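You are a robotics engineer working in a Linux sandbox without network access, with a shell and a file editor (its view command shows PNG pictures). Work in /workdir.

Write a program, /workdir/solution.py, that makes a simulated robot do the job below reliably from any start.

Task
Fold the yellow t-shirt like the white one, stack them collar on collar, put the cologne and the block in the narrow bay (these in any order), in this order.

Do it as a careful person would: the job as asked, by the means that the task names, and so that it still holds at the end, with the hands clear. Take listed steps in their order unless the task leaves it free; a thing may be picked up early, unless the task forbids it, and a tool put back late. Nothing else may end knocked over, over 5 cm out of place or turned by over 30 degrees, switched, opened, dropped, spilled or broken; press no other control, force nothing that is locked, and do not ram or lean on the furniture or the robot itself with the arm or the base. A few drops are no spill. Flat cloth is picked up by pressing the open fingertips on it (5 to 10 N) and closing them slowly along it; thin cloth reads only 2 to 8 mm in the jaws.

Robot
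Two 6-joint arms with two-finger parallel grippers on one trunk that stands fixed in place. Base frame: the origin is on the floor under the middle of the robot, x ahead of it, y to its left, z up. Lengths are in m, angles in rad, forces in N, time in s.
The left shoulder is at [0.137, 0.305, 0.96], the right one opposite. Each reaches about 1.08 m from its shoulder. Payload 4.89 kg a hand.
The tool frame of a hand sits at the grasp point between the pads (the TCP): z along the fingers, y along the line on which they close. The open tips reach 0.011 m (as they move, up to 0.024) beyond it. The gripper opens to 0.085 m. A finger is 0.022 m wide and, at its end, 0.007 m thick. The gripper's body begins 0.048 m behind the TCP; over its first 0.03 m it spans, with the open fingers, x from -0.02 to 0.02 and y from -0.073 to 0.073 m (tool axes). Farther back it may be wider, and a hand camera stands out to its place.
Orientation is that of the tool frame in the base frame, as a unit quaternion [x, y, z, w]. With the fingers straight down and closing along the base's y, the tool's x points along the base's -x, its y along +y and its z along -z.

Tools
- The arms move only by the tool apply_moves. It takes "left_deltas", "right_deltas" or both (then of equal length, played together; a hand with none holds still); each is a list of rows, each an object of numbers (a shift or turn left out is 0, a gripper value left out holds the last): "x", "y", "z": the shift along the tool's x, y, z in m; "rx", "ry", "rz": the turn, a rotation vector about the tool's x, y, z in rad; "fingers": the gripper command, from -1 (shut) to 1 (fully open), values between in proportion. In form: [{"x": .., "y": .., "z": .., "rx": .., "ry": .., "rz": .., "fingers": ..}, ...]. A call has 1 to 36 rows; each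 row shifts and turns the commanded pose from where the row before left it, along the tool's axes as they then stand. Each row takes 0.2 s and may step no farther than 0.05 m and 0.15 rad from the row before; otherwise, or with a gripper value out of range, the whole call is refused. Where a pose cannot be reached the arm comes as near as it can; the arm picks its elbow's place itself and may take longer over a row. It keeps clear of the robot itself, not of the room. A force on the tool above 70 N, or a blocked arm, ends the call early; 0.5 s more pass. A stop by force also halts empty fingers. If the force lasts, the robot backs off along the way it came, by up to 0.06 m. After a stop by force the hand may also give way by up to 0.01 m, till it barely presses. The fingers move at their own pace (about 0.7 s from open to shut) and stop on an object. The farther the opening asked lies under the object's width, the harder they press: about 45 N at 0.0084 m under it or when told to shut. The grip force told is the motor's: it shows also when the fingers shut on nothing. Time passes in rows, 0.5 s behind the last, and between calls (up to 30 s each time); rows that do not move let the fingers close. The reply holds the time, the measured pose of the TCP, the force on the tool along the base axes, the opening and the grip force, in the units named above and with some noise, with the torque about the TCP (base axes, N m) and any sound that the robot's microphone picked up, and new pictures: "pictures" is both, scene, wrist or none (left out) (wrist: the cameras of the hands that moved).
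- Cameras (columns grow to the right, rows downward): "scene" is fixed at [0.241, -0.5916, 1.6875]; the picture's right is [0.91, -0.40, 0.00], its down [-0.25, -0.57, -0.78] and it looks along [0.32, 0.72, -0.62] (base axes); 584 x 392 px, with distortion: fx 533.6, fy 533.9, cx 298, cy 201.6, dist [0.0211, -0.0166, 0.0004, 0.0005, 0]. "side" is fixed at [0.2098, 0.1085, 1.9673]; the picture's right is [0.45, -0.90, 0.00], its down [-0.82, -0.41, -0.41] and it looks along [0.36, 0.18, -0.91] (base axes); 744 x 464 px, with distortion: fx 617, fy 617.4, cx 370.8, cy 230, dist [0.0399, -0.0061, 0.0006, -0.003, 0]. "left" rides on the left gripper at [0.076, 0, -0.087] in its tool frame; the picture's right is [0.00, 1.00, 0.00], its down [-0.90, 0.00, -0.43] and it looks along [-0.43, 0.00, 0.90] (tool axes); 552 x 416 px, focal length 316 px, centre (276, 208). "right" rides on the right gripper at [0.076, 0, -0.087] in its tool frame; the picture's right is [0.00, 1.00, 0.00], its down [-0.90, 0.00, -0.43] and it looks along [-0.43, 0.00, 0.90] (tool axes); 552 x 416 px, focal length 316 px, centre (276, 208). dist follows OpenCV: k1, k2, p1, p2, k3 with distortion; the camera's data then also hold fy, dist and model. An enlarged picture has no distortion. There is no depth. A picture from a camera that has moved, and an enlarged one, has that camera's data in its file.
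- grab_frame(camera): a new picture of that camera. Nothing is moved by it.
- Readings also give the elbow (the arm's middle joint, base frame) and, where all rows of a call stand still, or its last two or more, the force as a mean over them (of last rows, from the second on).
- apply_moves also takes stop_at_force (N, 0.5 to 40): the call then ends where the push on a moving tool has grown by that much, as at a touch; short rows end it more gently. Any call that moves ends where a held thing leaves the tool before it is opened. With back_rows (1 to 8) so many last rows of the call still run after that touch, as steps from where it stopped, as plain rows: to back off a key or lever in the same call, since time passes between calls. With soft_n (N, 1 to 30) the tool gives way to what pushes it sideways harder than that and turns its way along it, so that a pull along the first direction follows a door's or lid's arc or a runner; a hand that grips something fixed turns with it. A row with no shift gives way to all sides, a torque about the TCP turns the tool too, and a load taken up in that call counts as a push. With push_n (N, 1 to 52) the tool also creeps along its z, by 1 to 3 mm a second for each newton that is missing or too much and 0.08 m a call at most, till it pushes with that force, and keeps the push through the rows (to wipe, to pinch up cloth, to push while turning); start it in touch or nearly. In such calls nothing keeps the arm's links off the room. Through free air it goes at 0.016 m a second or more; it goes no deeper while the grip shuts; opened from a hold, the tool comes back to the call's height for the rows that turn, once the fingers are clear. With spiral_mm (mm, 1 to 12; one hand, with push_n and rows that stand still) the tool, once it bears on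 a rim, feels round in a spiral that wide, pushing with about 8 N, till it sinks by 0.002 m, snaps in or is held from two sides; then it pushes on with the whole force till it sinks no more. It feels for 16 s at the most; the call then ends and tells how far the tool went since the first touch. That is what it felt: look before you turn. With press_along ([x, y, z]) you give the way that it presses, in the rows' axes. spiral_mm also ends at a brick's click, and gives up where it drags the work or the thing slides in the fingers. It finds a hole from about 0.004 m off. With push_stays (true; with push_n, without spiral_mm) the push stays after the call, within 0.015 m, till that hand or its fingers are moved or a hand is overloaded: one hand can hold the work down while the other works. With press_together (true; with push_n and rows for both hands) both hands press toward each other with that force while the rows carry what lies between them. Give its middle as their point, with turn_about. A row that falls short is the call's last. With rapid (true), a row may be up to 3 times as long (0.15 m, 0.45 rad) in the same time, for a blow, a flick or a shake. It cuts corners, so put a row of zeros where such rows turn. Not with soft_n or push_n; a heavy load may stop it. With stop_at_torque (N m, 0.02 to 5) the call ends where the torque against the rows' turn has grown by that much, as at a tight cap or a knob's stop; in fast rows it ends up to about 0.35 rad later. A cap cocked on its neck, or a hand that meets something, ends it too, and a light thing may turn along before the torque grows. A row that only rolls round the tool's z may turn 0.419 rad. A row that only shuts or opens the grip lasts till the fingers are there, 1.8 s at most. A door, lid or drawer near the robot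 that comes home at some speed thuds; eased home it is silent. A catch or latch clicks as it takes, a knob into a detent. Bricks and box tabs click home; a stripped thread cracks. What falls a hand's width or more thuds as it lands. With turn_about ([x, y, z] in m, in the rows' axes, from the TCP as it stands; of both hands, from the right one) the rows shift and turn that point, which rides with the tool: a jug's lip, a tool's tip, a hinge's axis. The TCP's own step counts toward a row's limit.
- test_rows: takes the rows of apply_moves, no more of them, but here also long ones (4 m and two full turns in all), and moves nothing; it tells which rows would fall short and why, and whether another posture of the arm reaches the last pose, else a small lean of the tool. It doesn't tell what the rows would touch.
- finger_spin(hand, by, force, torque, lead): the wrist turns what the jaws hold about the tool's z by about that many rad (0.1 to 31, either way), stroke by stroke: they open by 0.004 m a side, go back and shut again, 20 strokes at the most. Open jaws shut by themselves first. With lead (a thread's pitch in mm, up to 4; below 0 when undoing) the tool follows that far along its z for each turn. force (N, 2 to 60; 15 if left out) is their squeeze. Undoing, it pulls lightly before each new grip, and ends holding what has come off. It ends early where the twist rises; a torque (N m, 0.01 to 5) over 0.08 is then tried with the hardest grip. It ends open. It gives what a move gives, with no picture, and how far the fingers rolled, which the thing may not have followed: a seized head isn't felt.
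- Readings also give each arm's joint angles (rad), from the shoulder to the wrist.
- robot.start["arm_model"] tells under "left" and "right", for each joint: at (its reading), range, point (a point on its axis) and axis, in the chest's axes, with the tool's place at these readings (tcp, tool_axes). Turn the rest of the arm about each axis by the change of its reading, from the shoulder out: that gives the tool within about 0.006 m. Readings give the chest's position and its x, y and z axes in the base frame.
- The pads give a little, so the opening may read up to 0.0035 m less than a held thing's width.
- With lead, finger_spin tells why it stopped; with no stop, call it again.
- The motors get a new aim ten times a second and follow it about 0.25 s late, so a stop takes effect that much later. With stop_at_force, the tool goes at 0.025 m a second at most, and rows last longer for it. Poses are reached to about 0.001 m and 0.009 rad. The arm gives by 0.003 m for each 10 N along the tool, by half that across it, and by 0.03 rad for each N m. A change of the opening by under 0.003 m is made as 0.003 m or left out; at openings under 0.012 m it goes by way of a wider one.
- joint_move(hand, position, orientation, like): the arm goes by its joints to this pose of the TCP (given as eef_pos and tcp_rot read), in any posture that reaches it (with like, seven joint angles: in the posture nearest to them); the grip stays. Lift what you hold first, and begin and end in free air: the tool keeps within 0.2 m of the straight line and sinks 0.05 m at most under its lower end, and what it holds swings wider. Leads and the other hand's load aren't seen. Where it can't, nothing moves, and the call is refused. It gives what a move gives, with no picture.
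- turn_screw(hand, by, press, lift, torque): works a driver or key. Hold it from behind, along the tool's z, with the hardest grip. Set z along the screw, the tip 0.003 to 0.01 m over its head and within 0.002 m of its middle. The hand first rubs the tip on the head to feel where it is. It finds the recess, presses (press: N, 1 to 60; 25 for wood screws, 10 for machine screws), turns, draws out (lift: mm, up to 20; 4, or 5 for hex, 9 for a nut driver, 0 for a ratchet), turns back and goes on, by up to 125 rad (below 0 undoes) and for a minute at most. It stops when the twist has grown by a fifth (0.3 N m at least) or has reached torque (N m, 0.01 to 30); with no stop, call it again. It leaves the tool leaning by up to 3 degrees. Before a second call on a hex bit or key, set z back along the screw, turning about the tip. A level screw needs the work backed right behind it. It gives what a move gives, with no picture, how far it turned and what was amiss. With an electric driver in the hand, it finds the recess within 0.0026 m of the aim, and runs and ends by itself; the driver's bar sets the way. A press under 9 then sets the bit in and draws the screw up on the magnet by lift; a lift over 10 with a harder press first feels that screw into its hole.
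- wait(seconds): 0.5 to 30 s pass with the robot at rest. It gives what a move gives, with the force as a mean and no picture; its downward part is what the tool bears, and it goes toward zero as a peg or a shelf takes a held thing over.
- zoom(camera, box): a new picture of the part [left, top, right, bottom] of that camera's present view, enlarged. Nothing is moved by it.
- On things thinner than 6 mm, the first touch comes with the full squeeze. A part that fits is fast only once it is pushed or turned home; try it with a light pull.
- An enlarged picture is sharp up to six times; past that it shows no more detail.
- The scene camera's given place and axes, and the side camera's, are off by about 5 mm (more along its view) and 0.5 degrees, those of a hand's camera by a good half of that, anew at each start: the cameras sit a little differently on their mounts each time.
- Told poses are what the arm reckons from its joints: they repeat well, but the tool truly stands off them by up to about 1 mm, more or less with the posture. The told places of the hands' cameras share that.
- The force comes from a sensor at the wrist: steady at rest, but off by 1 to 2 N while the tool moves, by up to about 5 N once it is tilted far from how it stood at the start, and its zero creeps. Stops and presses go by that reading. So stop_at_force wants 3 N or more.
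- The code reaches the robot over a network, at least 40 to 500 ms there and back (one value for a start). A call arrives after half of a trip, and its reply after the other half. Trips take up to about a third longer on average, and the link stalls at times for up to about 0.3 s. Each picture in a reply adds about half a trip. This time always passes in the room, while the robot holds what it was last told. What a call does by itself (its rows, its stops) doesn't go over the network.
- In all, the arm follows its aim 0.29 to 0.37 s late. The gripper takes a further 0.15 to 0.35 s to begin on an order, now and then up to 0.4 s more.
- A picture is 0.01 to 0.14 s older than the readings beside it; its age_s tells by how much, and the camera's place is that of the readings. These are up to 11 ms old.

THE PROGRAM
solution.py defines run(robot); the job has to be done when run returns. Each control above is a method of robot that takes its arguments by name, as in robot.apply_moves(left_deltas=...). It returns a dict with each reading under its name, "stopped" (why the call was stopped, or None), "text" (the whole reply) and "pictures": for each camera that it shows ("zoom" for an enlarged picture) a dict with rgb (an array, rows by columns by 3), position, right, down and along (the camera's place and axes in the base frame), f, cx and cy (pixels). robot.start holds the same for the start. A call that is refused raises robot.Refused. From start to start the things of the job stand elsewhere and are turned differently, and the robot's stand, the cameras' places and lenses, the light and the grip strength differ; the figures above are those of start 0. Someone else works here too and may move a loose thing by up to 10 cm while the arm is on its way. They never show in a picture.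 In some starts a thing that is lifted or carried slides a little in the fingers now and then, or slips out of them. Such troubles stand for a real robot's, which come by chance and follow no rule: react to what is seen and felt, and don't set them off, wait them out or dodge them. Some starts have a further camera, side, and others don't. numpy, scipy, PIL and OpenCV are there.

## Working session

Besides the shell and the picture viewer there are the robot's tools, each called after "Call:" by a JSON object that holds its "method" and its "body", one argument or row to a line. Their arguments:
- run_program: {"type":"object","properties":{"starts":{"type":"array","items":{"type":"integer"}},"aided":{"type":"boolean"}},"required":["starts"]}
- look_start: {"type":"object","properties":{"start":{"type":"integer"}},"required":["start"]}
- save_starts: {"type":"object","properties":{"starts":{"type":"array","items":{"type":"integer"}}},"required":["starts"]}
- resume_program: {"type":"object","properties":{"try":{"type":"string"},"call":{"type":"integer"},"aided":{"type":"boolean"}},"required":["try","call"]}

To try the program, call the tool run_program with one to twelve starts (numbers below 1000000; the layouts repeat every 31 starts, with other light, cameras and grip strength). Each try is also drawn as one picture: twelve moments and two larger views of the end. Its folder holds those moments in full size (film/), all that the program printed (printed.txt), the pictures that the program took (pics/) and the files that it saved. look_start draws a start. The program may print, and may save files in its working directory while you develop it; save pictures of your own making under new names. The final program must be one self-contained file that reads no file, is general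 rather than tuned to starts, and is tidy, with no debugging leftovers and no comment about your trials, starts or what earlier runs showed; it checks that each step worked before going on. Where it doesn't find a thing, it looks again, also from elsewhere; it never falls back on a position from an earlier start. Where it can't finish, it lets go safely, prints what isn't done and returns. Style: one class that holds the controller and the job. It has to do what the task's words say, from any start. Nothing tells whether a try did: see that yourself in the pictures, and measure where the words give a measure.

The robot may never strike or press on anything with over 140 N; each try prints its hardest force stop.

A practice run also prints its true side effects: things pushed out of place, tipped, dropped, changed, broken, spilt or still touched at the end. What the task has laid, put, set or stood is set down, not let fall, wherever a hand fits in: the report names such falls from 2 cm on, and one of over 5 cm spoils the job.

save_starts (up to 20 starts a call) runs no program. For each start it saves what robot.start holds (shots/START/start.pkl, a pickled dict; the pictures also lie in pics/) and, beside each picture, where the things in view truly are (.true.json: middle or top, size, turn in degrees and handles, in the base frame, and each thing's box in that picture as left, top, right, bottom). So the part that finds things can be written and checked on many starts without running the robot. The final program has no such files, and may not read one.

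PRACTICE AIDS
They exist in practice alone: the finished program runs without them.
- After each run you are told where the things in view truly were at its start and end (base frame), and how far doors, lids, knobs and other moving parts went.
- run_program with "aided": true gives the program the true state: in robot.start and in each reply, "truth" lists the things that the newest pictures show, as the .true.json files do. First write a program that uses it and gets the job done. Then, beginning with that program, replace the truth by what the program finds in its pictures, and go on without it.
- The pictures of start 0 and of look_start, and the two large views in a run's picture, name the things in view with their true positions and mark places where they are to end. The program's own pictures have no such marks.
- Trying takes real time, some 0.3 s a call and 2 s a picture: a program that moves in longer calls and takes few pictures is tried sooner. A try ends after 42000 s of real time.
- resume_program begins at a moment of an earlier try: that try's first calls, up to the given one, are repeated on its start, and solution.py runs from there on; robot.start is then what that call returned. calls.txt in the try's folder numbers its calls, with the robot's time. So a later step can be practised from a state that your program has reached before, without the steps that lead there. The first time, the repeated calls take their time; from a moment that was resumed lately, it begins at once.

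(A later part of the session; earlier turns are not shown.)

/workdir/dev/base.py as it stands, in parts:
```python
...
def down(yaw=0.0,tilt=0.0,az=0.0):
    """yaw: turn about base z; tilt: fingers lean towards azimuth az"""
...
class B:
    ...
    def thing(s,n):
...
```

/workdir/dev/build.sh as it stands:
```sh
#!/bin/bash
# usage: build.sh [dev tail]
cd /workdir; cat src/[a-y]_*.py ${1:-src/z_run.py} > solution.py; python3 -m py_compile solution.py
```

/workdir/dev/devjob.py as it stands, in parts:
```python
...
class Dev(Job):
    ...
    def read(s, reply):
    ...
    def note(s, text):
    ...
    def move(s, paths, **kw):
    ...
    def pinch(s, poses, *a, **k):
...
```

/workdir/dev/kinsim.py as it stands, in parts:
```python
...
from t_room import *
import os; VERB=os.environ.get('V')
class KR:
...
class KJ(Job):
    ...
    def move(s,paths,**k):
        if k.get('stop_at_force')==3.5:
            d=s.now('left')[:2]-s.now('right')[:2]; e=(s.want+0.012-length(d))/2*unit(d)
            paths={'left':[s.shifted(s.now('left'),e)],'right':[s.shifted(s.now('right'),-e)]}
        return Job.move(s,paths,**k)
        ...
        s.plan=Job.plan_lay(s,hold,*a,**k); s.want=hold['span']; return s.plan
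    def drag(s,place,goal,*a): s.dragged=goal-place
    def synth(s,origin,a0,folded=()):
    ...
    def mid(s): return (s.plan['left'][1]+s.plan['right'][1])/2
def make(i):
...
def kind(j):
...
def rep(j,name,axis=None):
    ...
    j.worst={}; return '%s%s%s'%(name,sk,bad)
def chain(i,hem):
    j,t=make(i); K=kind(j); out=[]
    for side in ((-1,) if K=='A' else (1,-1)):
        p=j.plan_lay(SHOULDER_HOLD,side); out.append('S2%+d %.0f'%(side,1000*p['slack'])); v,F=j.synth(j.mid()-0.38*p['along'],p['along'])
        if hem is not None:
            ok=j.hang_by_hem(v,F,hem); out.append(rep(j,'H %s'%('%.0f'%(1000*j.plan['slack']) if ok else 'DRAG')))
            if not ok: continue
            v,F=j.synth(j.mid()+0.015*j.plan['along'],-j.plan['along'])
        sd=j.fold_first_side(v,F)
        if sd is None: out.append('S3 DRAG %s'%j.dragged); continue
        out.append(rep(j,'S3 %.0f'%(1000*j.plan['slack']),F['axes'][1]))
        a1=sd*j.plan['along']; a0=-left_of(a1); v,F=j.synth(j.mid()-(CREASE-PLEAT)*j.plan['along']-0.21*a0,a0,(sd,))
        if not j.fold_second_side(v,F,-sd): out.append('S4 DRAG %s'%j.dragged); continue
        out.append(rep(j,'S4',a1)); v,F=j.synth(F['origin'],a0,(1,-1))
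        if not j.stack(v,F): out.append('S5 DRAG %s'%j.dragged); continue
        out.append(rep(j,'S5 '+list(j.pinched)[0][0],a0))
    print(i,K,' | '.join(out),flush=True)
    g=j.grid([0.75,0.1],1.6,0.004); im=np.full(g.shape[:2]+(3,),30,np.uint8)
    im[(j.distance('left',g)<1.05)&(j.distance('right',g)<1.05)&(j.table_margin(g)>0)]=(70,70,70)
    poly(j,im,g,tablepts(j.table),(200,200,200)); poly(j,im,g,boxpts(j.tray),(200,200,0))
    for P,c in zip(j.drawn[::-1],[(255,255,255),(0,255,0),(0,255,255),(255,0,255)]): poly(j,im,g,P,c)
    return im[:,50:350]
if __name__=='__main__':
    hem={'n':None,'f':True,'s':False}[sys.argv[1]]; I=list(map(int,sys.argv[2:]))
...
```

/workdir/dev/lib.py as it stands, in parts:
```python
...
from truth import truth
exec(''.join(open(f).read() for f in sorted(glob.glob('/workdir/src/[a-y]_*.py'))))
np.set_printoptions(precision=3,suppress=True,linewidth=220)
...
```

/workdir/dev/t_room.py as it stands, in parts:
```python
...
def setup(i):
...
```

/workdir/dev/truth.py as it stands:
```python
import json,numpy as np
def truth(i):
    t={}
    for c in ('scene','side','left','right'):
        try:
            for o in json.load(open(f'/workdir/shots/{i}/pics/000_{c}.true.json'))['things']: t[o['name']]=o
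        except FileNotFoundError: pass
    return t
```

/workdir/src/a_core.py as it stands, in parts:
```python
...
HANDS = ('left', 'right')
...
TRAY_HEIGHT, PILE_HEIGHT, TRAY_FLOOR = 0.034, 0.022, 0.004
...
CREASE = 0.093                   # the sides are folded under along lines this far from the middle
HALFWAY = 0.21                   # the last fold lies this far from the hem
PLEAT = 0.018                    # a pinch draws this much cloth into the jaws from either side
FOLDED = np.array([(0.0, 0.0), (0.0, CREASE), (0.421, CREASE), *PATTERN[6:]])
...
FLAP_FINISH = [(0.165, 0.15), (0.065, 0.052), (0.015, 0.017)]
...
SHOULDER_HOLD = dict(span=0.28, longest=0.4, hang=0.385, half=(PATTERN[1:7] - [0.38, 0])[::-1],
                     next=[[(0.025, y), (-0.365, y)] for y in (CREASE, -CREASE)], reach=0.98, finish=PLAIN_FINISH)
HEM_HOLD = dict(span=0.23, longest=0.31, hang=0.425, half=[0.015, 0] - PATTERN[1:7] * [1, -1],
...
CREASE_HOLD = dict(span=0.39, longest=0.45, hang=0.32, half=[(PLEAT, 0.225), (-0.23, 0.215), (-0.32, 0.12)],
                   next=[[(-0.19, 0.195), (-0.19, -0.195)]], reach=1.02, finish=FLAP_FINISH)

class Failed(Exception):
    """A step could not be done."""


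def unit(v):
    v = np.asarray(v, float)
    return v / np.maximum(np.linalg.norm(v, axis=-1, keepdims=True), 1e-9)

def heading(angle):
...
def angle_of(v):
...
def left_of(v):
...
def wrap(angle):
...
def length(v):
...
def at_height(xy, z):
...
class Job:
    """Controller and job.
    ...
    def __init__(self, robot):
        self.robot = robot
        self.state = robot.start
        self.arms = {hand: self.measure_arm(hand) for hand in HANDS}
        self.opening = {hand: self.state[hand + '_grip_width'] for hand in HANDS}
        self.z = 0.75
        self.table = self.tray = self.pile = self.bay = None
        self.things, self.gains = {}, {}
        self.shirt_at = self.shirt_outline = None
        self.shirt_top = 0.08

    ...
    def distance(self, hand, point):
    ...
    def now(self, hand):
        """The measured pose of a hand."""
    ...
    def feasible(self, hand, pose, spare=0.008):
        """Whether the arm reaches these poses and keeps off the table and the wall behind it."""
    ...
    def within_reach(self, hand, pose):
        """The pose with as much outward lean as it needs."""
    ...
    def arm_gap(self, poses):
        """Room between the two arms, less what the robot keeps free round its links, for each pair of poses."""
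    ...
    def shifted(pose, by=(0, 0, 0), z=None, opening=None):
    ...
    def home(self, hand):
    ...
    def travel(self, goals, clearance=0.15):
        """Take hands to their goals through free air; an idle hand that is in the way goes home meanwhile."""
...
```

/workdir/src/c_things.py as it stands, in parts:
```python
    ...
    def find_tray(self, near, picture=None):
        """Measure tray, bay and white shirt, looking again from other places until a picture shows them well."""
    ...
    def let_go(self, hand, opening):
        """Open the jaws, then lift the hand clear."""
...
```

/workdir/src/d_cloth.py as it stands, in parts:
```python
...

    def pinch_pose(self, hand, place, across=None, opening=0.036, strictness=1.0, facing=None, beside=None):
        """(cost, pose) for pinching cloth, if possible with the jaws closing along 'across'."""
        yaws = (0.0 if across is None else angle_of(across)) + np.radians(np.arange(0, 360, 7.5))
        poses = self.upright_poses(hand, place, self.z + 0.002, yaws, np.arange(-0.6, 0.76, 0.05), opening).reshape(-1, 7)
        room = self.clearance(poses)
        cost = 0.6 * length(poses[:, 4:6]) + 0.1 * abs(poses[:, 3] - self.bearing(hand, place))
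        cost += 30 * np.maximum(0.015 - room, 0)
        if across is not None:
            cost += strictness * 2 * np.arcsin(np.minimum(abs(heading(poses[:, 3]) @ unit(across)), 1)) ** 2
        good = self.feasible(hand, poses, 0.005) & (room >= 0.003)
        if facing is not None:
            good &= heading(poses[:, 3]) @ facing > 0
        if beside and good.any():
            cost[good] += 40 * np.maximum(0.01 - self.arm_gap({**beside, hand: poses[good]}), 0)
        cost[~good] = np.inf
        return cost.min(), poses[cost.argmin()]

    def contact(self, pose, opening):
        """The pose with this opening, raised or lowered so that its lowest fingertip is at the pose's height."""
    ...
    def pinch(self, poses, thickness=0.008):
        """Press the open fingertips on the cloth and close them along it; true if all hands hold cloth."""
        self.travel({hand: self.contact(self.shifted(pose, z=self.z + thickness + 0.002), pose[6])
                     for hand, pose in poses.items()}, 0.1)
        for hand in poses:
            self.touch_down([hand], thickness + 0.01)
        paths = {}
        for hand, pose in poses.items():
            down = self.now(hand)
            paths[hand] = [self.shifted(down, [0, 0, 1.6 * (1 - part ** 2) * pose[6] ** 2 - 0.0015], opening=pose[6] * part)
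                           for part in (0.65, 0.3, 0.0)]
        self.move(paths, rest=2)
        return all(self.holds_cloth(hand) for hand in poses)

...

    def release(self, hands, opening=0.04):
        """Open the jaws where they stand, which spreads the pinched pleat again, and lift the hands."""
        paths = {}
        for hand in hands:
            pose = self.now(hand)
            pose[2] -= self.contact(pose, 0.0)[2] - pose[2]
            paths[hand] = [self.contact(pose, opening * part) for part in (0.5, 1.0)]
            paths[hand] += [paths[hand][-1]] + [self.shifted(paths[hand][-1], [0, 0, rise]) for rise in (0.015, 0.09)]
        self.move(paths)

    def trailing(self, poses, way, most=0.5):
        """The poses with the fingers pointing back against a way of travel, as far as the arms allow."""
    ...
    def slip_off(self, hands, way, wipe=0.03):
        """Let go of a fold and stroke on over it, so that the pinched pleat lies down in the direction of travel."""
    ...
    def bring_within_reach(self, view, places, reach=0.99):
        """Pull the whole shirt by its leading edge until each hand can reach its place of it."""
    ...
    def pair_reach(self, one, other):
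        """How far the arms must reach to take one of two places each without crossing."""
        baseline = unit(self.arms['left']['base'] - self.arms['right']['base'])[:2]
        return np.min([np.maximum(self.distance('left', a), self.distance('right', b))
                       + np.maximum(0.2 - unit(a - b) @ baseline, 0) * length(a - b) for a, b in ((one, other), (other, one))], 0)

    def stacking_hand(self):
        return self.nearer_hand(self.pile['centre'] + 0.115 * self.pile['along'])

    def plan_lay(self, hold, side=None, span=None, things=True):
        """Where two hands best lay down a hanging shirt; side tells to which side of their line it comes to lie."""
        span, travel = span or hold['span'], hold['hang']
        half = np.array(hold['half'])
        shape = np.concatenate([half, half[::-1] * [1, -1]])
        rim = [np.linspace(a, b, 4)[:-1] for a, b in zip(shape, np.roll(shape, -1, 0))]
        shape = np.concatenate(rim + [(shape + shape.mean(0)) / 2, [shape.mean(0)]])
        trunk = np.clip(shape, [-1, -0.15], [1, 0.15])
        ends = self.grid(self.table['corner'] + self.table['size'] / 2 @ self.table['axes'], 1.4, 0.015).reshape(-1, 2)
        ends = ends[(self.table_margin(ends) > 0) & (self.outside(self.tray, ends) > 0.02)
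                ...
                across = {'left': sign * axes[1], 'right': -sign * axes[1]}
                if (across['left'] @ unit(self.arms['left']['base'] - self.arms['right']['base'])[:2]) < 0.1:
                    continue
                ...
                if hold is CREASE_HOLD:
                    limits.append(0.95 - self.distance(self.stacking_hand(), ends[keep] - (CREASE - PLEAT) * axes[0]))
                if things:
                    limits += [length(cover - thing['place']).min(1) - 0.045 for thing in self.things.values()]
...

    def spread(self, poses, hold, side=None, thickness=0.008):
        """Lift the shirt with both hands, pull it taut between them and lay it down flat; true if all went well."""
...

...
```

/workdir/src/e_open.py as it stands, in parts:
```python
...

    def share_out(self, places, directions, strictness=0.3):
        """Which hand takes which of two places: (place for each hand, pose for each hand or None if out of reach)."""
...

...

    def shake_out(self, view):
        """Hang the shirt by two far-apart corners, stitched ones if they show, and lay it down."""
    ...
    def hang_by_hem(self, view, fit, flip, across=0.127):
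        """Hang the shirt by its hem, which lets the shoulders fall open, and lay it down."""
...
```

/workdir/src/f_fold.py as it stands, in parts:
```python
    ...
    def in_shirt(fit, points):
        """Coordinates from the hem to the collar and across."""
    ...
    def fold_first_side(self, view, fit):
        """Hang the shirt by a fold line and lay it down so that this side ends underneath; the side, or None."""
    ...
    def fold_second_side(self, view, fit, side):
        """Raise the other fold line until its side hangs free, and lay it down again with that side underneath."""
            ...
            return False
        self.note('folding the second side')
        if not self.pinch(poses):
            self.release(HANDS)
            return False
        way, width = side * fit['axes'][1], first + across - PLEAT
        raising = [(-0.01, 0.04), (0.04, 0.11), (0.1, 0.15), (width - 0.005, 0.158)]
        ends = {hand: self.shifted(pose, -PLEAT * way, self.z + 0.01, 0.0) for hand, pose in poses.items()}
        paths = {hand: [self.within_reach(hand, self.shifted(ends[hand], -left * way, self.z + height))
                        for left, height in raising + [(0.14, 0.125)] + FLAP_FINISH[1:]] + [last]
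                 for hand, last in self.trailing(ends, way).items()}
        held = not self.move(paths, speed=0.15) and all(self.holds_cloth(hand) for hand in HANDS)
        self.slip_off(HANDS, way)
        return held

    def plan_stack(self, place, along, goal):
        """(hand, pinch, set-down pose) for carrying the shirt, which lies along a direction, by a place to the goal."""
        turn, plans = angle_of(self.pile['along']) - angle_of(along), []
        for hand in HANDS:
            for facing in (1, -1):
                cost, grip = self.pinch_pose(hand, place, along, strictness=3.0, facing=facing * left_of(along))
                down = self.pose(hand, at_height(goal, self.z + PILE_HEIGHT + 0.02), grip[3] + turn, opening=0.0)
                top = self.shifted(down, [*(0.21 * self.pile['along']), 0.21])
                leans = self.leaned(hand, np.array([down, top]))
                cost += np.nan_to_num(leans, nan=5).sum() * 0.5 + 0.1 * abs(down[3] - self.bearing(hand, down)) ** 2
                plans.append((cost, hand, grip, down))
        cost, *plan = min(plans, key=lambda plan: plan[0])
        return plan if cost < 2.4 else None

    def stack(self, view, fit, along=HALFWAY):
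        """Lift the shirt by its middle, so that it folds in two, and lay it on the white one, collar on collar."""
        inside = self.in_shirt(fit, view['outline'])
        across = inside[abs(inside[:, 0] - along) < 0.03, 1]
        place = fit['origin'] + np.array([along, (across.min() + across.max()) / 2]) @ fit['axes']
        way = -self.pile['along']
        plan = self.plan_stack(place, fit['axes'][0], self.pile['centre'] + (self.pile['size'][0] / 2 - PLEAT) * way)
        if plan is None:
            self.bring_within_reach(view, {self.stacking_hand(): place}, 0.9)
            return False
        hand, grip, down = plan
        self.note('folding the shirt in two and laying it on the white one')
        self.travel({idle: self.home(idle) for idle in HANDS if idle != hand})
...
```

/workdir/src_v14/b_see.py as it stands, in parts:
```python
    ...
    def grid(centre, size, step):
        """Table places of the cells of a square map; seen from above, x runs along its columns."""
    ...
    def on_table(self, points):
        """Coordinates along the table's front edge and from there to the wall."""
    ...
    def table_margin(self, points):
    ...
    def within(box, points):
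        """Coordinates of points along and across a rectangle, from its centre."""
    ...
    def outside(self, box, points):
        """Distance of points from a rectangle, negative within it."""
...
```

```bash
cd /workdir; cp -r src src_v15; python3 - <<'E'
import re
def sub(f,a,b,n=1):
    s=open(f).read(); assert s.count(a)>=1,(f,a); open(f,'w').write(s.replace(a,b) if n==0 else s.replace(a,b,n))
def cut(f,a,b,new):
    s=open(f).read(); i=s.index(a); k=s.index(b,i) if b else len(s); open(f,'w').write(s[:i]+new+s[k:])
A,C,D,E,F=('src/%s.py'%n for n in('a_core','c_things','d_cloth','e_open','f_fold'))
sub(A,'''    """A step could not be done."""
''','''    """A step could not be done."""


class Slipped(Exception):
    """A hand has lost its hold on the cloth."""
''')
sub(A,"HALFWAY = 0.21                   # the last fold lies this far from the hem\n","HALFWAY = 0.205                  # the last fold lies this far from the hem\nSIDE_GRIP = 0.022                # and is held this far inside the folded sides\n")
sub(A,"""                   next=[[(-0.19, 0.195), (-0.19, -0.195)]], reach=1.02, finish=FLAP_FINISH)""",
"""                   next=[[(-0.19, 0.195), (-0.19, -0.195)]], reach=1.02, finish=FLAP_FINISH)""")
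sub(A,"        self.shirt_at = self.shirt_outline = None\n","        self.shirt_at = self.shirt_outline = self.tray_home = self.twist = None\n")
sub(A,"        self.z = 0.75\n","        self.baseline = unit(self.arms['left']['base'] - self.arms['right']['base'])[:2]\n        self.z = 0.75\n")
sub(D,"def pinch_pose(self, hand, place, across=None, opening=0.036, strictness=1.0, facing=None, beside=None):","def pinch_pose(self, hand, place, across=None, opening=0.036, strictness=1.0, turn=0.0, beside=None):")
sub(D,"""        if facing is not None:
            good &= heading(poses[:, 3]) @ facing > 0
""","""        good &= abs(poses[:, 3] + turn - self.bearing(hand, place)) < 2.75
""")
cut(D,"        paths = {}\n        for hand, pose in poses.items():\n            down = self.now(hand)","    def release(","""        down = {hand: self.now(hand) for hand in poses}
        for _ in range(3):
            parts = [part for part in (0.65, 0.3, 0.0) if not part or part * 0.036 < min(map(self.width, poses))]
            if not self.move({hand: [self.shifted(down[hand], [0, 0, 1.6 * (1 - part ** 2) * pose[6] ** 2 - 0.0015], opening=pose[6] * part)
                                     for part in parts] for hand, pose in poses.items()}, rest=2):
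                break
        return all(self.holds_cloth(hand) for hand in poses)

    def holds_cloth(self, hand):
        return 0.0008 < self.width(hand) < 0.018

""")
sub(D,"""        baseline = unit(self.arms['left']['base'] - self.arms['right']['base'])[:2]
        return np.min([np.maximum(self.distance('left', a), self.distance('right', b))
                       + np.maximum(0.2 - unit(a - b) @ baseline, 0)""","""        return np.min([np.maximum(self.distance('left', a), self.distance('right', b))
                       + np.maximum(0.2 - unit(a - b) @ self.baseline, 0)""")
cut(D,"    def stacking_hand(","    def plan_lay(","")
sub(D,"if (across['left'] @ unit(self.arms['left']['base'] - self.arms['right']['base'])[:2]) < 0.1:","if across['left'] @ self.baseline < 0.1:")
sub(D,"""                    limits.append(0.95 - self.distance(self.stacking_hand(), ends[keep] - (CREASE - PLEAT) * axes[0]))
""","""                    middle_line = (ends[keep] + (PLEAT - inset) * axes[0] for inset in (SIDE_GRIP, 2 * CREASE - SIDE_GRIP))
                    limits.append(1.02 - self.pair_reach(*middle_line))
""")
cut(D,"    def spread(",None,'''    def line_of(self, left, right):
        """Direction from the right hand's place to the left one's, counted on from that of the shoulders."""
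        return angle_of(self.baseline) + wrap(angle_of(left[:2] - right[:2]) - angle_of(self.baseline))

    def take_hold(self, poses, thickness=0.008):
        """Pinch the cloth with both hands and raise it a little; the middle, direction and width of the hold."""
        if not self.pinch(poses, thickness):
            raise Slipped
        left, right = (poses[hand][:2] for hand in HANDS)
        self.twist = {hand: poses[hand][3] - self.line_of(left, right) for hand in HANDS}
        return (left + right) / 2, self.line_of(left, right), length(left - right)

    def between(self, middle, line, width, height):
        """Both hands' poses for a hold of this width; they turn with the line between them."""
        poses = {}
        for hand, sign in zip(HANDS, (1, -1)):
            pose = self.pose(hand, at_height(middle + sign * width / 2 * heading(line), self.z + height), 0.0, opening=0.0)
            bearing = self.bearing(hand, pose)
            pose[3] = bearing + np.clip(self.twist[hand] + line - bearing, -2.75, 2.75)
            pose[4:6] = -sign * min(height, 0.15) * heading(line)
            poses[hand] = self.within_reach(hand, pose)
        return poses

    def raised(self, rise):
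        return {hand: self.shifted(self.now(hand), [0, 0, rise]) for hand in HANDS}

    def play(self, *stages, **options):
        """Carry the cloth through stages, each with a pose for both hands."""
        stop = self.move({hand: [stage[hand] for stage in stages] for hand in HANDS}, **options)
        if stop and ('left the tool' in stop or 'stop_at_force' not in options) or not all(map(self.holds_cloth, HANDS)):
            raise Slipped

    def pull_taut(self, stages, middle, line, width, longest, height):
        """Go through stages to a hold, and widen that until the cloth is taut; the width at which it is just so."""
        taut, loose = (self.between(middle, line, span, height) for span in (longest, width))
        for hand in HANDS:
            loose[hand][3:6] = taut[hand][3:6]
        self.play(*stages, loose)
        self.play({hand: self.shifted(self.now(hand), taut[hand][:3] - loose[hand][:3]) for hand in HANDS}, stop_at_force=3.0)
        return length(self.now('left')[:2] - self.now('right')[:2]) - 0.012

    def spread(self, poses, hold, side=None, thickness=0.008):
        """Lift the shirt with both hands, pull it taut between them and lay it down flat."""
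        plan = self.plan_lay(hold, side)
        start, line, span = self.take_hold(poses, thickness)
        over, top = np.mean([plan[hand] for hand in HANDS], (0, 1)), hold['hang'] + 0.02
        direction, span = self.line_of(plan['left'][0], plan['right'][0]), min(span - 0.015, hold['span'])
        lifting = [self.raised(0.03), self.between(0.6 * start + 0.4 * over, 0.75 * line + 0.25 * direction, span, 0.55 * top)]
        span = self.pull_taut(lifting, over, direction, span, hold['longest'], top)
        self.note('the shirt hangs %.2f m wide' % span)
        if abs(span - hold['span']) > 0.025:
            plan = self.plan_lay(hold, plan['side'], span)
            direction = self.line_of(plan['left'][0], plan['right'][0])
        first, last = np.mean([plan[hand] for hand in HANDS], 0)
        way = length(last - first)
        stages = [self.between(last - left * plan['along'], direction, span, height)
                  for left, height in [(way, top), (0.78 * way, top - 0.07), *hold['finish']]]
        self.shirt_at, self.shirt_top = plan['cover'][-1], 0.04
        if hold is CREASE_HOLD:
            self.play(*stages, self.trailing(self.between(last, direction, span, 0.01), plan['along']))
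            self.slip_off(HANDS, plan['along'])
        else:
            self.play(*stages, {hand: self.contact(pose, 0.0) for hand, pose in self.between(last, direction, span, 0.003).items()})
            self.release(HANDS)
''')
cut(E,"    def share_out(","    def shake_out(",'''    def pinch_pair(self, places, directions, strictness, turns=(0.0, 0.0)):
        """(cost, poses) for pinching at the left and at the right hand's place; no poses if that cannot be done."""
        poses, costs = {}, {}
        for hand, place, across, turn in 2 * list(zip(HANDS, places, directions, turns)):
            others = {other: pose for other, pose in poses.items() if other != hand and np.isfinite(costs[other])}
            costs[hand], poses[hand] = self.pinch_pose(hand, place, across, strictness=strictness, turn=turn, beside=others)
        cost = sum(min(costs[hand], 3 + 10 * max(self.distance(hand, place) - 1.0, 0)) for hand, place in zip(HANDS, places))
        uncrossed = unit(places[0] - places[1]) @ self.baseline
        good = np.isfinite(sum(costs.values())) and self.arm_gap(poses) > -0.005 and uncrossed > -0.3
        return cost - 1.5 * uncrossed + 100 * (uncrossed <= -0.3) + 2 * (not good), poses if good else None

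    def share_out(self, places, directions, strictness=0.3):
        """Which hand takes which of two places: (place for each hand, pose for each hand or None if out of reach)."""
        (_, poses), order = min(((self.pinch_pair(places[::order], directions[::order], strictness), order) for order in (1, -1)),
                                key=lambda plan: plan[0][0])
        return dict(zip(HANDS, places[::order])), poses

    def hang_by(self, view, places, directions, hold, flip=None, thickness=0.008, strictness=0.3):
        """Spread the shirt from two places, or first bring them within reach; true if it was spread."""
        mine, poses = self.share_out(places, directions, strictness)
        if poses is None:
            self.bring_within_reach(view, mine)
            return False
        side = np.sign(left_of(sum(places) / 2 - self.shirt_at) @ (mine['left'] - mine['right']))
        self.spread(poses, hold, 1 if flip is None else int(-side if flip else side), thickness)
        return True

''')
cut(F,"        self.note('folding the second side')",None,'''        self.note('folding the second side')
        middle, line, span = self.take_hold(poses)
        way, width = side * fit['axes'][1], first + across - PLEAT
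        end = middle - (PLEAT - 0.006) * way

        def stages(*steps):
            return [self.between(end - left * way, line, span, height) for left, height in steps]

        span = self.pull_taut([self.raised(0.03), *stages((0.045, 0.12))], end - 0.1 * way, line, span - 0.005, span + 0.04, 0.158)
        self.play(*stages((width, 0.168), (0.14, 0.135), *FLAP_FINISH[1:]), self.trailing(*stages((0.0, 0.01)), way), speed=0.15)
        self.slip_off(HANDS, way)
        return True

    @staticmethod
    def lay_points(pile, order, left):
        """Places of the left and the right hand that are still this far from the end of their way over the pile."""
        middle = pile['centre'] + (left + PLEAT + 0.004 - pile['size'][0] / 2) * pile['along']
        return [middle + sign * order * (CREASE - SIDE_GRIP) * left_of(pile['along']) for sign in (1, -1)]

    def stacking_slack(self, pile, order):
        """How much reach the arms have to spare when they lay the shirt on a pile (or on each of many)."""
        limits = [0.1 * (order * left_of(pile['along']) @ self.baseline + 0.15)]
        for left, reach in ((0.235, 1.07), (0.0, 1.01)):
            for hand, point in zip(HANDS, self.lay_points(pile, order, left)):
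                limits += [reach - self.distance(hand, point), self.distance(hand, point) - 0.33,
                           self.table['size'][1] - 0.08 - self.on_table(point)[..., 1]]
        return np.min(limits, 0)

    def stacking_place(self, order):
        """(cost, centre, turn): the least move of the tray after which both hands reach all of the white shirt."""
        centres, turns = self.tray_places()
        slack = self.stacking_slack(self.with_tray(self.pile, centres, turns), order)
        costs = length(centres - self.tray['centre']) + 0.15 * abs(turns) + 6 * np.maximum(0.02 - slack, 0) + 0.1
        costs[0] -= 0.1
        for i in np.argsort(costs)[:1500]:
            if slack[i] > -0.02 and (i == 0 or self.tray_grip(centres[i], turns[i])):
                return costs[i], centres[i], turns[i]
        return np.inf, None, 0.0

    def stack(self, view, fit):
        """Lift the shirt by its middle line, so that it folds in two, and lay it on the white one; true if done."""
        inside = self.in_shirt(fit, view['outline'])
        across = inside[abs(inside[:, 0] - HALFWAY) < 0.02, 1]
        places = fit['origin'] + np.array([(HALFWAY, across.max() - SIDE_GRIP), (HALFWAY, across.min() + SIDE_GRIP)]) @ fit['axes']
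        plans = []
        for order in (1, -1):
            cost, centre, turn = self.stacking_place(order)
            if np.isfinite(cost):
                ends = self.lay_points(self.with_tray(self.pile, centre, turn), order, 0.1)
                turns = [self.line_of(*ends) - self.line_of(*places[::order]) + self.bearing(hand, place) - self.bearing(hand, end)
                         for hand, place, end in zip(HANDS, places[::order], ends)]
                effort, poses = self.pinch_pair(places[::order], [fit['axes'][0]] * 2, 1.0, turns)
                plans.append((3 * cost + effort + 10 * (poses is None), order, centre, turn, poses))
        if not plans or min(plans)[-1] is None:
            return False
        _, order, centre, turn, poses = min(plans)
        if turn or length(centre - self.tray['centre']):
            self.slide_tray(centre, turn)
        self.note('folding the shirt in two and laying it on the white one')
        middle, line, span = self.take_hold(poses, 0.014)
        run_up = 0.235 + np.clip(self.stacking_slack(self.pile, order), 0, 0.03)

        def over_pile(left, height):
            ends = self.lay_points(self.pile, order, left)
            return self.between(sum(ends) / 2, self.line_of(*ends), span, PILE_HEIGHT + height)

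        self.play(self.raised(0.03), self.between(middle, line, span, 0.29), speed=0.15)
        self.play(*self.swing(middle, line, span, self.lay_points(self.pile, order, run_up), 0.29), speed=0.15)
        self.shirt_at = self.pile['centre']
        self.play(*(over_pile(*step) for step in ((run_up, 0.235), (0.2, 0.205), (0.12, 0.145), (0.03, 0.052))),
                  self.trailing(over_pile(0.0, 0.022), -self.pile['along']), speed=0.12)
        self.slip_off(HANDS, -self.pile['along'], 0.02)
        return True

    def swing(self, middle, line, span, goals, height):
        """Stages that take a hold across to the two hands' goals."""
        return [self.between(middle + part * (sum(goals) / 2 - middle), line + part * (self.line_of(*goals) - line), span, height)
                for part in np.linspace(0, 1, 7)[1:]]
''')
open('src/ca_tray.py','w').write('''
    # ---------------------------------------------------------------- sliding the tray

    def with_tray(self, box, centre, turn):
        """Where a box that rides on the tray lies once the tray has this centre and is turned by this much."""
        along, offset = heading(angle_of(self.tray['along']) + turn), self.within(self.tray, box['centre'])
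        return dict(box, centre=centre + offset[0] * along + offset[1] * left_of(along), along=heading(angle_of(box['along']) + turn))

    @staticmethod
    def corners_of(box):
        along = box['along'][..., None, :]
        signs = np.array([[1, 1], [1, -1], [-1, -1], [-1, 1]]) * box['size'] / 2
        return box['centre'][..., None, :] + signs[:, :1] * along + signs[:, 1:] * left_of(along)

    def stands_safely(self, tray):
        """Whether the tray keeps off the wall and juts out only a little over the table's other edges."""
        corners = self.corners_of(tray)
        return ((self.table_margin(corners).min(-1) > -0.06) & (self.table_margin(tray['centre']) > 0.09)
                & (self.on_table(corners)[..., 1].max(-1) < self.table['size'][1] - 0.02))

    def tray_places(self):
        """Centres and turns with which the tray can stand on the table, beginning with its present place."""
        centres = self.grid(self.tray['centre'], 1.3, 0.02).reshape(-1, 2)
        turns = np.radians(np.arange(-165, 180, 15))
        centres, turns = np.repeat(centres, len(turns), 0), np.tile(turns, len(centres))
        tray = self.with_tray(self.tray, centres, turns)
        good = self.stands_safely(tray)
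        centres, turns, along = centres[good], turns[good], tray['along'][good]
        offsets = self.obstacles()[::2] - centres[:, None]
        room = np.maximum(abs((offsets * along[:, None]).sum(-1)) - tray['size'][0] / 2,
                          abs((offsets * left_of(along)[:, None]).sum(-1)) - tray['size'][1] / 2).min(1)
        return np.vstack([self.tray['centre'], centres[room > 0.02]]), np.append(0.0, turns[room > 0.02])

    def obstacles(self):
        """Points round the things that lie on the table."""
        rings = [thing['place'] + 0.035 * heading(np.arange(12) * np.pi / 6) for thing in self.things.values()]
        shirt = [] if self.outside(self.tray, self.shirt_at) < 0 else [self.shirt_outline]
        return np.concatenate(rings + shirt + [[(9.0, 9.0)]])

    def tray_grip(self, centre, turn):
        """(hand, poses) for sliding the tray by the bay's end wall; None if no hand can or something is in the way."""
        parts = np.linspace(0, 1, 3 + int(length(centre - self.tray['centre']) / 0.04 + abs(turn) / 0.15))
        way = self.with_tray(self.tray, self.tray['centre'] + parts[:, None] * (centre - self.tray['centre']), parts * turn)
        obstacles = self.obstacles()
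        least = min(self.outside(self.tray, obstacles).min(), 0.015) - 0.003
        if self.table_margin(way['centre']).min() < 0.06 or any(
                self.outside(dict(way, centre=c, along=a), obstacles).min() < least for c, a in zip(way['centre'], way['along'])):
            return None
        if self.on_table(self.corners_of(way))[1:, :, 1].max() > self.table['size'][1] - 0.005:
            return None
        for tilt, offset in ((0.0, 0.0), (0.0, 0.06), (0.0, -0.06), (0.3, 0.0), (0.3, -0.06), (-0.3, 0.06), (0.5, -0.06)):
            options = []
            for hand in HANDS:
                for facing in (1, -1):
                    wall = way['centre'] - (way['size'][0] / 2 - 0.002) * way['along'] + offset * facing * left_of(way['along'])
                    first = self.pose(hand, at_height(wall[0], self.z + 0.016), angle_of(facing * left_of(way['along'][0])))
                    yaws = first[3] + parts * turn
                    poses = np.column_stack([at_height(wall, first[2]), yaws, tilt * heading(yaws), 0 * yaws])
                    if self.feasible(hand, np.vstack([poses, poses[[0, -1]] + 0.08 * np.eye(7)[2]])).all():
                        options.append((abs(self.distance(hand, wall) - 0.6).max() + 0.05 * abs(yaws - self.bearing(hand, wall)).max(),
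                                        len(options), hand, poses))
            if options:
                return min(options)[2:]
        return None

    def slide_tray(self, centre, turn):
        """Take the tray by a wall and slide it to a new place."""
        angle = angle_of(self.tray['along']) + turn
        self.find_tray(self.tray['centre'])
        self.tray_home = self.tray_home or self.tray
        self.note('sliding the tray')
        for _ in range(3):
            turn += wrap(angle - angle_of(self.tray['along']) - turn)
            grip = self.tray_grip(centre, turn)
            if grip is None:
                raise Failed('the tray cannot be moved')
            hand, poses = grip
            start = self.shifted(poses[0], opening=0.036)
            self.travel({h: self.shifted(start, [0, 0, 0.04]) if h == hand else self.home(h) for h in HANDS})
            if not self.move({hand: [start]}, stop_at_force=6):
                self.move({hand: [poses[0]]}, rest=3)
                self.move({hand: poses[1:]}, speed=0.1)
                self.tray, self.pile, self.bay = (self.with_tray(box, centre, turn) for box in (self.tray, self.pile, self.bay))
                turn = 0.0
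            self.let_go(hand, 0.036)
            self.find_tray(self.tray['centre'])
            if length(self.tray['centre'] - centre) < 0.015 and abs(wrap(angle_of(self.tray['along']) - angle)) < 0.1:
                return
''')
E
sed -i "s#src/\[a-y\]_\*.py#src/[a-y]*_*.py#" dev/build.sh dev/lib.py; grep -n 'a-y' dev/build.sh dev/lib.py; python3 -c "
import glob; print(sorted(glob.glob('/workdir/src/[a-y]*_*.py')))"; LC_ALL=C ls src/[a-y]*_*.py; ls src/[a-y]*_*.py
```

```text
dev/build.sh:3:cd /workdir; cat src/[a-y]*_*.py ${1:-src/z_run.py} > solution.py; python3 -m py_compile solution.py
dev/lib.py:5:exec(''.join(open(f).read() for f in sorted(glob.glob('/workdir/src/[a-y]*_*.py'))))
['/workdir/src/a_core.py', '/workdir/src/b_see.py', '/workdir/src/c_things.py', '/workdir/src/ca_tray.py', '/workdir/src/d_cloth.py', '/workdir/src/e_open.py', '/workdir/src/f_fold.py']
src/a_core.py
src/b_see.py
src/c_things.py
src/ca_tray.py
src/d_cloth.py
src/e_open.py
src/f_fold.py
src/a_core.py
src/b_see.py
src/c_things.py
src/ca_tray.py
src/d_cloth.py
src/e_open.py
src/f_fold.py
```

```bash
cd /workdir/dev; python3 - <<'E'
s=open('kinsim.py').read()
s=s.replace("if k.get('stop_at_force')==3.5:","if k.get('stop_at_force')==3.0:")
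s=s.replace("    def drag(s,place","    def find_tray(s,*a): pass\n    def slide_tray(s,c,t):\n        s.slid='tray %.2f %.0f'%(length(c-s.tray['centre']),np.degrees(t)); Job.slide_tray(s,c,t); s.drawn.append(s.corners_of(s.tray))\n    def take_hold(s,p,*a):\n        r=Job.take_hold(s,p,*a); s.want=getattr(s,'fix',0) or s.want; return r\n    def drag(s,place")
i=s.index("def chain("); k=s.index("    print(i,K")
s=s[:i]+'''def chain(i,hem):
    out=[]; drawn=[]
    for side in SIDES:
        j,t=make(i); K=kind(j); j.slid=''; j.fix=0; t0=time.time()
        if hasattr(j,'make_room'):
            j.synth(np.array([9.,9]),np.array([1.,0])) if 0 else None; j.shirt_at=np.array(t['yellow t-shirt']['centre'][:2]); j.shirt_outline=j.shirt_at+0.115*heading(np.arange(40)*np.pi/20); j.make_room(); out.append(rep(j,j.slid)); j.slid=''
        p=j.plan_lay(SHOULDER_HOLD,side); out.append('\\n     S2%+d %.0f'%(side,1000*p['slack'])); v,F=j.synth(j.mid()-0.38*p['along'],p['along'])
        if hem is not None:
            ok=j.hang_by_hem(v,F,hem); out.append(rep(j,'H %s'%('%.0f'%(1000*j.plan['slack']) if ok else 'DRAG')))
            if not ok: continue
            v,F=j.synth(j.mid()+0.015*j.plan['along'],-j.plan['along'])
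        sd=j.fold_first_side(v,F)
        if sd is None: out.append('S3 DRAG %s'%j.dragged); continue
        out.append(rep(j,'S3 %.0f'%(1000*j.plan['slack']),F['axes'][1]))
        a1=sd*j.plan['along']; a0=-left_of(a1); v,F=j.synth(j.mid()-(CREASE-PLEAT)*j.plan['along']-0.21*a0,a0,(sd,)); j.fix=0.39
        if not j.fold_second_side(v,F,-sd): out.append('S4 DRAG %s'%j.dragged); continue
        out.append(rep(j,'S4',a1)); v,F=j.synth(F['origin'],a0,(1,-1))
        if not j.stack(v,F): out.append('S5 NO'); continue
        out.append(rep(j,'S5 '+j.slid,a0))
        if j.tray_home: j.slide_tray(j.tray_home['centre'],wrap(angle_of(j.tray_home['along'])-angle_of(j.tray['along']))); j.drawn.pop(); out.append(rep(j,'back'))
        out.append('%.0fs'%(time.time()-t0))
'''+s[k:]
s=s.replace("[(255,255,255),(0,255,0),(0,255,255),(255,0,255)]","[(255,255,255),(0,255,0),(0,255,255),(255,0,255),(255,0,0)]")
s=s.replace("import os; VERB=os.environ.get('V')","import os; VERB=os.environ.get('V'); SIDES=eval(os.environ.get('SIDES','(1,-1)'))")
open('kinsim.py','w').write(s)
E
time python3 kinsim.py s 0 5 2 6 15
```

```text
0 A 
     S2+1 11 | H 21 | S3 2 skew 8/23 | S4 skew 0/0 | S5 tray 0.19 75 skew 0/45 lim=-0.085 gap=-0.145 clr=-0.005 | back | 5s | 
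     S2-1 41 | H 15 | S3 2 skew 0/15 | S4 skew 0/0 | S5 tray 0.16 -75 skew 0/38 gap=-0.043 clr=-0.000 | back gap=-0.032 | 5s
5 A 
     S2+1 -5 | H DRAG | 
     S2-1 19 | H 8 | S3 -21 skew 0/15 | S4 skew 8/0 | S5 tray 0.20 -75 skew 0/52 gap=-0.007 clr=-0.000 | back clr=-0.009 | 4s
2 B 
     S2+1 -4 | H -3 | S3 -19 skew 15/0 | S4 DRAG [ 0.045 -0.081] | 
     S2-1 2 | H 1 clr=-0.005 | S3 -19 skew 0/0 | S4 DRAG [ 0.065 -0.046]
6 C 
     S2+1 9 | H 22 | S3 49 skew 0/0 | S4 skew 0/0 | S5  skew 0/0 | 4s | 
     S2-1 26 | H 18 | S3 49 skew 0/0 | S4 skew 0/0 | S5  skew 7/7 | 4s
15 C 
     S2+1 2 | H DRAG | 
     S2-1 4 | H 1 | S3 34 skew 0/0 | S4 skew 0/0 | S5 tray 0.10 -15 skew 23/7 | back | 4s
real	0m35.210s
user	0m32.843s
sys	0m2.397s
```

```bash
cd /workdir; cat >> src/ca_tray.py <<'E'

    def make_room(self):
        """Slide the tray to its end of the table if it stands where both hands need to work."""
        def slack():
            return min(self.plan_lay(hold, side, things=False)['slack']
                       for hold, side in ((SHOULDER_HOLD, 1), (SHOULDER_HOLD, -1), (CREASE_HOLD, None)))

        before, tray = slack(), self.tray
        along, deep = self.on_table(tray['centre'])
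        inset = tray['size'][1] / 2 - 0.025
        along = inset if along < self.table['size'][0] / 2 else self.table['size'][0] - inset
        centre = self.table['corner'] + np.array([along, max(deep, tray['size'][0] / 2)]) @ self.table['axes']
        turn = wrap(2 * (angle_of(self.table['axes'][1]) - angle_of(tray['along']))) / 2
        self.tray = self.with_tray(tray, centre, turn)
        after, self.tray = slack(), tray
        if before < 0.0 and after > before + 0.01 and self.tray_grip(centre, turn):
            self.slide_tray(centre, turn)
E
python3 - <<'E'
def sub(f,a,b,n=1):
    s=open(f).read(); assert s.count(a)>=1,(f,a); open(f,'w').write(s.replace(a,b) if n==0 else s.replace(a,b,n))
sub('src/a_core.py',"next=[[(0.025, y), (-0.365, y)] for y in (CREASE, -CREASE)], reach=0.98","next=[[(-0.365, 0.127), (-0.365, -0.127)]], reach=0.98")
E
cd dev; time python3 kinsim.py s 0 5 2 9 11 12 15 2>&1 | grep -v '^$'; V=1 SIDES='(1,)' python3 kinsim.py s 0 | cut -c1-200 | head -40
```

```text
0 A  | 
     S2+1 49 | H 21 | S3 2 skew 8/23 | S4 skew 0/0 | S5 tray 0.19 75 skew 0/45 lim=-0.085 gap=-0.145 clr=-0.005 | back | 10s |  | 
     S2-1 23 | H 15 | S3 2 skew 0/15 | S4 skew 0/0 | S5 tray 0.16 -75 skew 0/38 gap=-0.043 clr=-0.000 | back gap=-0.032 | 9s
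5 A  | 
     S2+1 28 | H -3 | S3 -21 skew 0/30 | S4 skew 0/0 | S5 tray 0.24 75 skew 0/60 lim=-0.085 gap=-0.140 clr=-0.004 | back | 8s |  | 
     S2-1 28 | H 8 | S3 -21 skew 0/15 | S4 skew 8/0 | S5 tray 0.20 -75 skew 0/52 gap=-0.007 clr=-0.000 | back clr=-0.009 | 8s
2 B tray 0.14 -18 clr=-0.011 | 
     S2+1 35 | H 34 wall=0.045 | S3 61 skew 0/0 | S4 skew 0/0 | S5 NO | tray 0.14 -18 clr=-0.011 | 
     S2-1 9 | H 25 clr=-0.011 | S3 61 skew 0/0 | S4 skew 0/0 | S5  skew 23/0 | back clr=-0.006 | 10s
9 B tray 0.11 -7 clr=-0.007 | 
     S2+1 46 | H 40 wall=0.038 | S3 41 skew 8/0 | S4 skew 0/0 | S5 NO | tray 0.11 -7 clr=-0.007 | 
     S2-1 25 | H 30 | S3 41 skew 0/0 | S4 skew 0/0 | S5  skew 23/0 | back clr=-0.006 | 10s
11 B tray 0.17 -10 clr=-0.009 | 
     S2+1 0 | H -0 | S3 30 skew 0/0 | S4 skew 0/0 | S5 NO | tray 0.17 -10 clr=-0.009 | 
     S2-1 -23 | H 6 | S3 30 skew 0/0 | S4 skew 0/0 | S5  skew 0/0 | back clr=-0.007 | 9s
12 B  | 
     S2+1 29 | H 26 wall=0.032 | S3 17 skew 8/0 reach=-0.020 lim=-0.035 wall=0.043 | S4 skew 0/0 | S5  skew 7/0 | 9s |  | 
     S2-1 4 | H 18 clr=-0.021 | S3 17 skew 0/0 reach=-0.020 lim=-0.035 wall=0.043 | S4 skew 0/0 | S5  skew 30/8 | 9s
15 C  | 
     S2+1 -8 | H 5 | S3 34 skew 0/0 | S4 skew 0/0 | S5 tray 0.10 -15 skew 0/0 | back | 10s |  | 
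     S2-1 -11 | H 1 | S3 34 skew 0/0 | S4 skew 0/0 | S5 tray 0.10 -15 skew 23/7 | back | 9s
    l [ 0.47  0.65  0.29 -2.02  0.87  0.42] r [0.41 0.53 0.29 0.34 0.22 0.56] gap -0.014 cam 0.402 0.353 ['folding the shirt in two and laying it on the white one']
    l [ 0.46  0.66  0.29 -2.05  0.94  0.48] r [0.4  0.53 0.29 0.31 0.22 0.58] gap -0.035 cam 0.398 0.353 ['folding the shirt in two and laying it on the white one']
    l [ 0.45  0.67  0.29 -2.09  0.97  0.53] r [0.38 0.55 0.29 0.26 0.23 0.6 ] gap -0.062 cam 0.398 0.352 ['folding the shirt in two and laying it on the white one']
    l [ 0.44  0.68  0.29 -2.08  0.89  0.54] r [0.36 0.56 0.29 0.2  0.24 0.65] gap -0.074 cam 0.403 0.350 ['folding the shirt in two and laying it on the white one']
    l [ 0.43  0.69  0.29 -2.07  0.81  0.55] r [0.34 0.58 0.29 0.14 0.25 0.7 ] gap -0.087 cam 0.408 0.348 ['folding the shirt in two and laying it on the white one']
    l [ 0.41  0.7   0.29 -2.05  0.73  0.55] r [0.32 0.59 0.29 0.08 0.26 0.74] gap -0.098 cam 0.412 0.347 ['folding the shirt in two and laying it on the white one']
    l [ 0.4   0.71  0.29 -2.04  0.65  0.55] r [0.3  0.61 0.29 0.02 0.26 0.79] gap -0.105 cam 0.416 0.346 ['folding the shirt in two and laying it on the white one']
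    l [ 0.4   0.71  0.29 -2.04  0.66  0.55] r [0.3  0.61 0.29 0.02 0.29 0.91] gap -0.130 cam 0.412 0.330 ['folding the shirt in two and laying it on the white one']
    l [ 0.4   0.71  0.28 -2.04  0.67  0.56] r [0.3  0.61 0.28 0.02 0.32 1.03] gap -0.143 cam 0.407 0.314 ['folding the shirt in two and laying it on the white one']
    l [ 0.4   0.71  0.28 -2.04  0.68  0.57] r [0.3  0.61 0.28 0.02 0.35 1.14] gap -0.145 cam 0.403 0.298 ['folding the shirt in two and laying it on the white one']
    l [ 0.4   0.71  0.27 -2.04  0.63  0.52] r [0.3  0.61 0.27 0.02 0.36 1.19] gap -0.145 cam 0.395 0.282 ['folding the shirt in two and laying it on the white one']
    l [ 0.4   0.71  0.26 -2.04  0.57  0.47] r [0.3  0.61 0.26 0.02 0.37 1.23] gap -0.142 cam 0.386 0.267 ['folding the shirt in two and laying it on the white one']
    l [ 0.41  0.7   0.25 -2.08  0.64  0.48] r [0.31 0.6  0.25 0.02 0.38 1.23] gap -0.128 cam 0.374 0.255 ['folding the shirt in two and laying it on the white one']
    l [ 0.43  0.69  0.24 -2.12  0.71  0.48] r [0.33 0.58 0.24 0.02 0.41 1.24] gap -0.114 cam 0.362 0.242 ['folding the shirt in two and laying it on the white one']
    l [ 0.44  0.67  0.23 -2.16  0.79  0.48] r [0.34 0.57 0.23 0.02 0.43 1.24] gap -0.100 cam 0.349 0.230 ['folding the shirt in two and laying it on the white one']
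    l [ 0.45  0.66  0.22 -2.2   0.86  0.48] r [0.35 0.56 0.22 0.02 0.44 1.25] gap -0.087 cam 0.334 0.216 ['folding the shirt in two and laying it on the white one']
    l [ 0.46  0.65  0.2  -2.23  0.93  0.48] r [0.37 0.55 0.2  0.02 0.46 1.25] gap -0.072 cam 0.318 0.202 ['folding the shirt in two and laying it on the white one']
    l [ 0.48  0.64  0.19 -2.26  1.    0.48] r [0.38 0.54 0.19 0.02 0.44 1.14] gap -0.061 cam 0.302 0.201 ['folding the shirt in two and laying it on the white one']
    l [ 0.49  0.63  0.18 -2.3   1.07  0.47] r [0.39 0.53 0.18 0.02 0.46 1.13] gap -0.051 cam 0.286 0.190 ['folding the shirt in two and laying it on the white one']
    l [ 0.5   0.62  0.17 -2.33  1.15  0.45] r [0.4  0.52 0.17 0.02 0.48 1.13] gap -0.040 cam 0.269 0.175 ['folding the shirt in two and laying it on the white one']
    l [ 0.51  0.61  0.15 -2.33  1.13  0.42] r [0.41 0.5  0.15 0.02 0.5  1.16] gap -0.027 cam 0.255 0.156 ['folding the shirt in two and laying it on the white one']
    l [ 0.52  0.6   0.14 -2.33  1.11  0.39] r [0.42 0.49 0.14 0.02 0.5  1.13] gap -0.015 cam 0.241 0.143 ['folding the shirt in two and laying it on the white one']
    l [ 0.53  0.59  0.12 -2.33  1.09  0.36] r [0.43 0.48 0.12 0.02 0.47 1.04] gap -0.005 cam 0.227 0.137 ['folding the shirt in two and laying it on the white one']
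0 A  | 
     S2+1 49 | H 21 | S3 2 skew 8/23 | S4 skew 0/0 | S5 tray 0.19 75 skew 0/45 lim=-0.085 gap=-0.145 clr=-0.005 | back | 11s
real	2m10.586s
user	2m5.712s
sys	0m5.043s
```

```bash
cd /workdir/dev; sed -i 's/g=j.grid(\[0.75,0.1\],1.6,0.004)/g=j.grid([0.65,0.2],1.4,0.003)/; s/return im\[:,50:350\]/return im[:,30:400]/' kinsim.py; SIDES='(1,)' python3 kinsim.py s 0 5 2 | tail -1; cp ../view/a.png /tmp/1.png; SIDES='(-1,)' python3 kinsim.py s 0 5 2 | tail -1; python3 -c "
import cv2,numpy as np
a=cv2.imread('/tmp/1.png');b=cv2.imread('/workdir/view/a.png');cv2.imwrite('/workdir/view/a.png',np.vstack([a,b])[:,:1110])"; python3 -c "
from t_room import *
j,t=setup(0); print(j.arms['left'])
for i in (0,1,3,5,7,8,10,13,14,17,18,20,22,25,27):
    j,t=setup(i); print(i,j.on_table(j.arms['right']['base'][:2]),j.on_table(j.arms['left']['base'][:2]))
"
```

```text
     S2+1 35 | H 34 wall=0.045 | S3 61 skew 0/0 | S4 skew 0/0 | S5 NO
     S2-1 9 | H 25 clr=-0.011 | S3 61 skew 0/0 | S4 skew 0/0 | S5  skew 23/0 | back clr=-0.006 | 10s
{'base': array([0.06, 0.42, 0.96]), 'side': np.float64(1.0), 'limits': array([[-2.967,  2.967],
       [-1.658,  1.955],
       [ 0.035,  2.862],
       [-1.152,  4.765],
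       [-2.967,  2.967],
       [-3.054,  3.054]]), 'upper': np.float64(0.4249808150481103), 'fore': np.float64(0.39196618605383915), 'offset': np.float64(-0.13405236), 'wrist': np.float64(0.0999790100000001), 'tool': np.float64(0.24201664)}
0 [ 0.646 -0.817] [ 0.052 -0.223]
1 [ 0.767 -0.833] [ 0.167 -0.244]
3 [ 0.706 -0.823] [ 0.114 -0.226]
5 [ 0.708 -0.868] [ 0.112 -0.277]
7 [ 0.706 -0.871] [ 0.112 -0.277]
8 [ 0.748 -0.828] [ 0.156 -0.231]
10 [ 0.72  -0.864] [ 0.126 -0.27 ]
13 [ 0.679 -0.866] [ 0.075 -0.283]
14 [ 0.673 -0.868] [ 0.071 -0.282]
17 [ 0.739 -0.868] [ 0.142 -0.276]
18 [ 0.711 -0.815] [ 0.117 -0.221]
20 [ 0.755 -0.819] [ 0.161 -0.225]
22 [ 0.752 -0.87 ] [ 0.16  -0.273]
25 [ 0.676 -0.822] [ 0.084 -0.225]
27 [ 0.676 -0.821] [ 0.079 -0.229]
```

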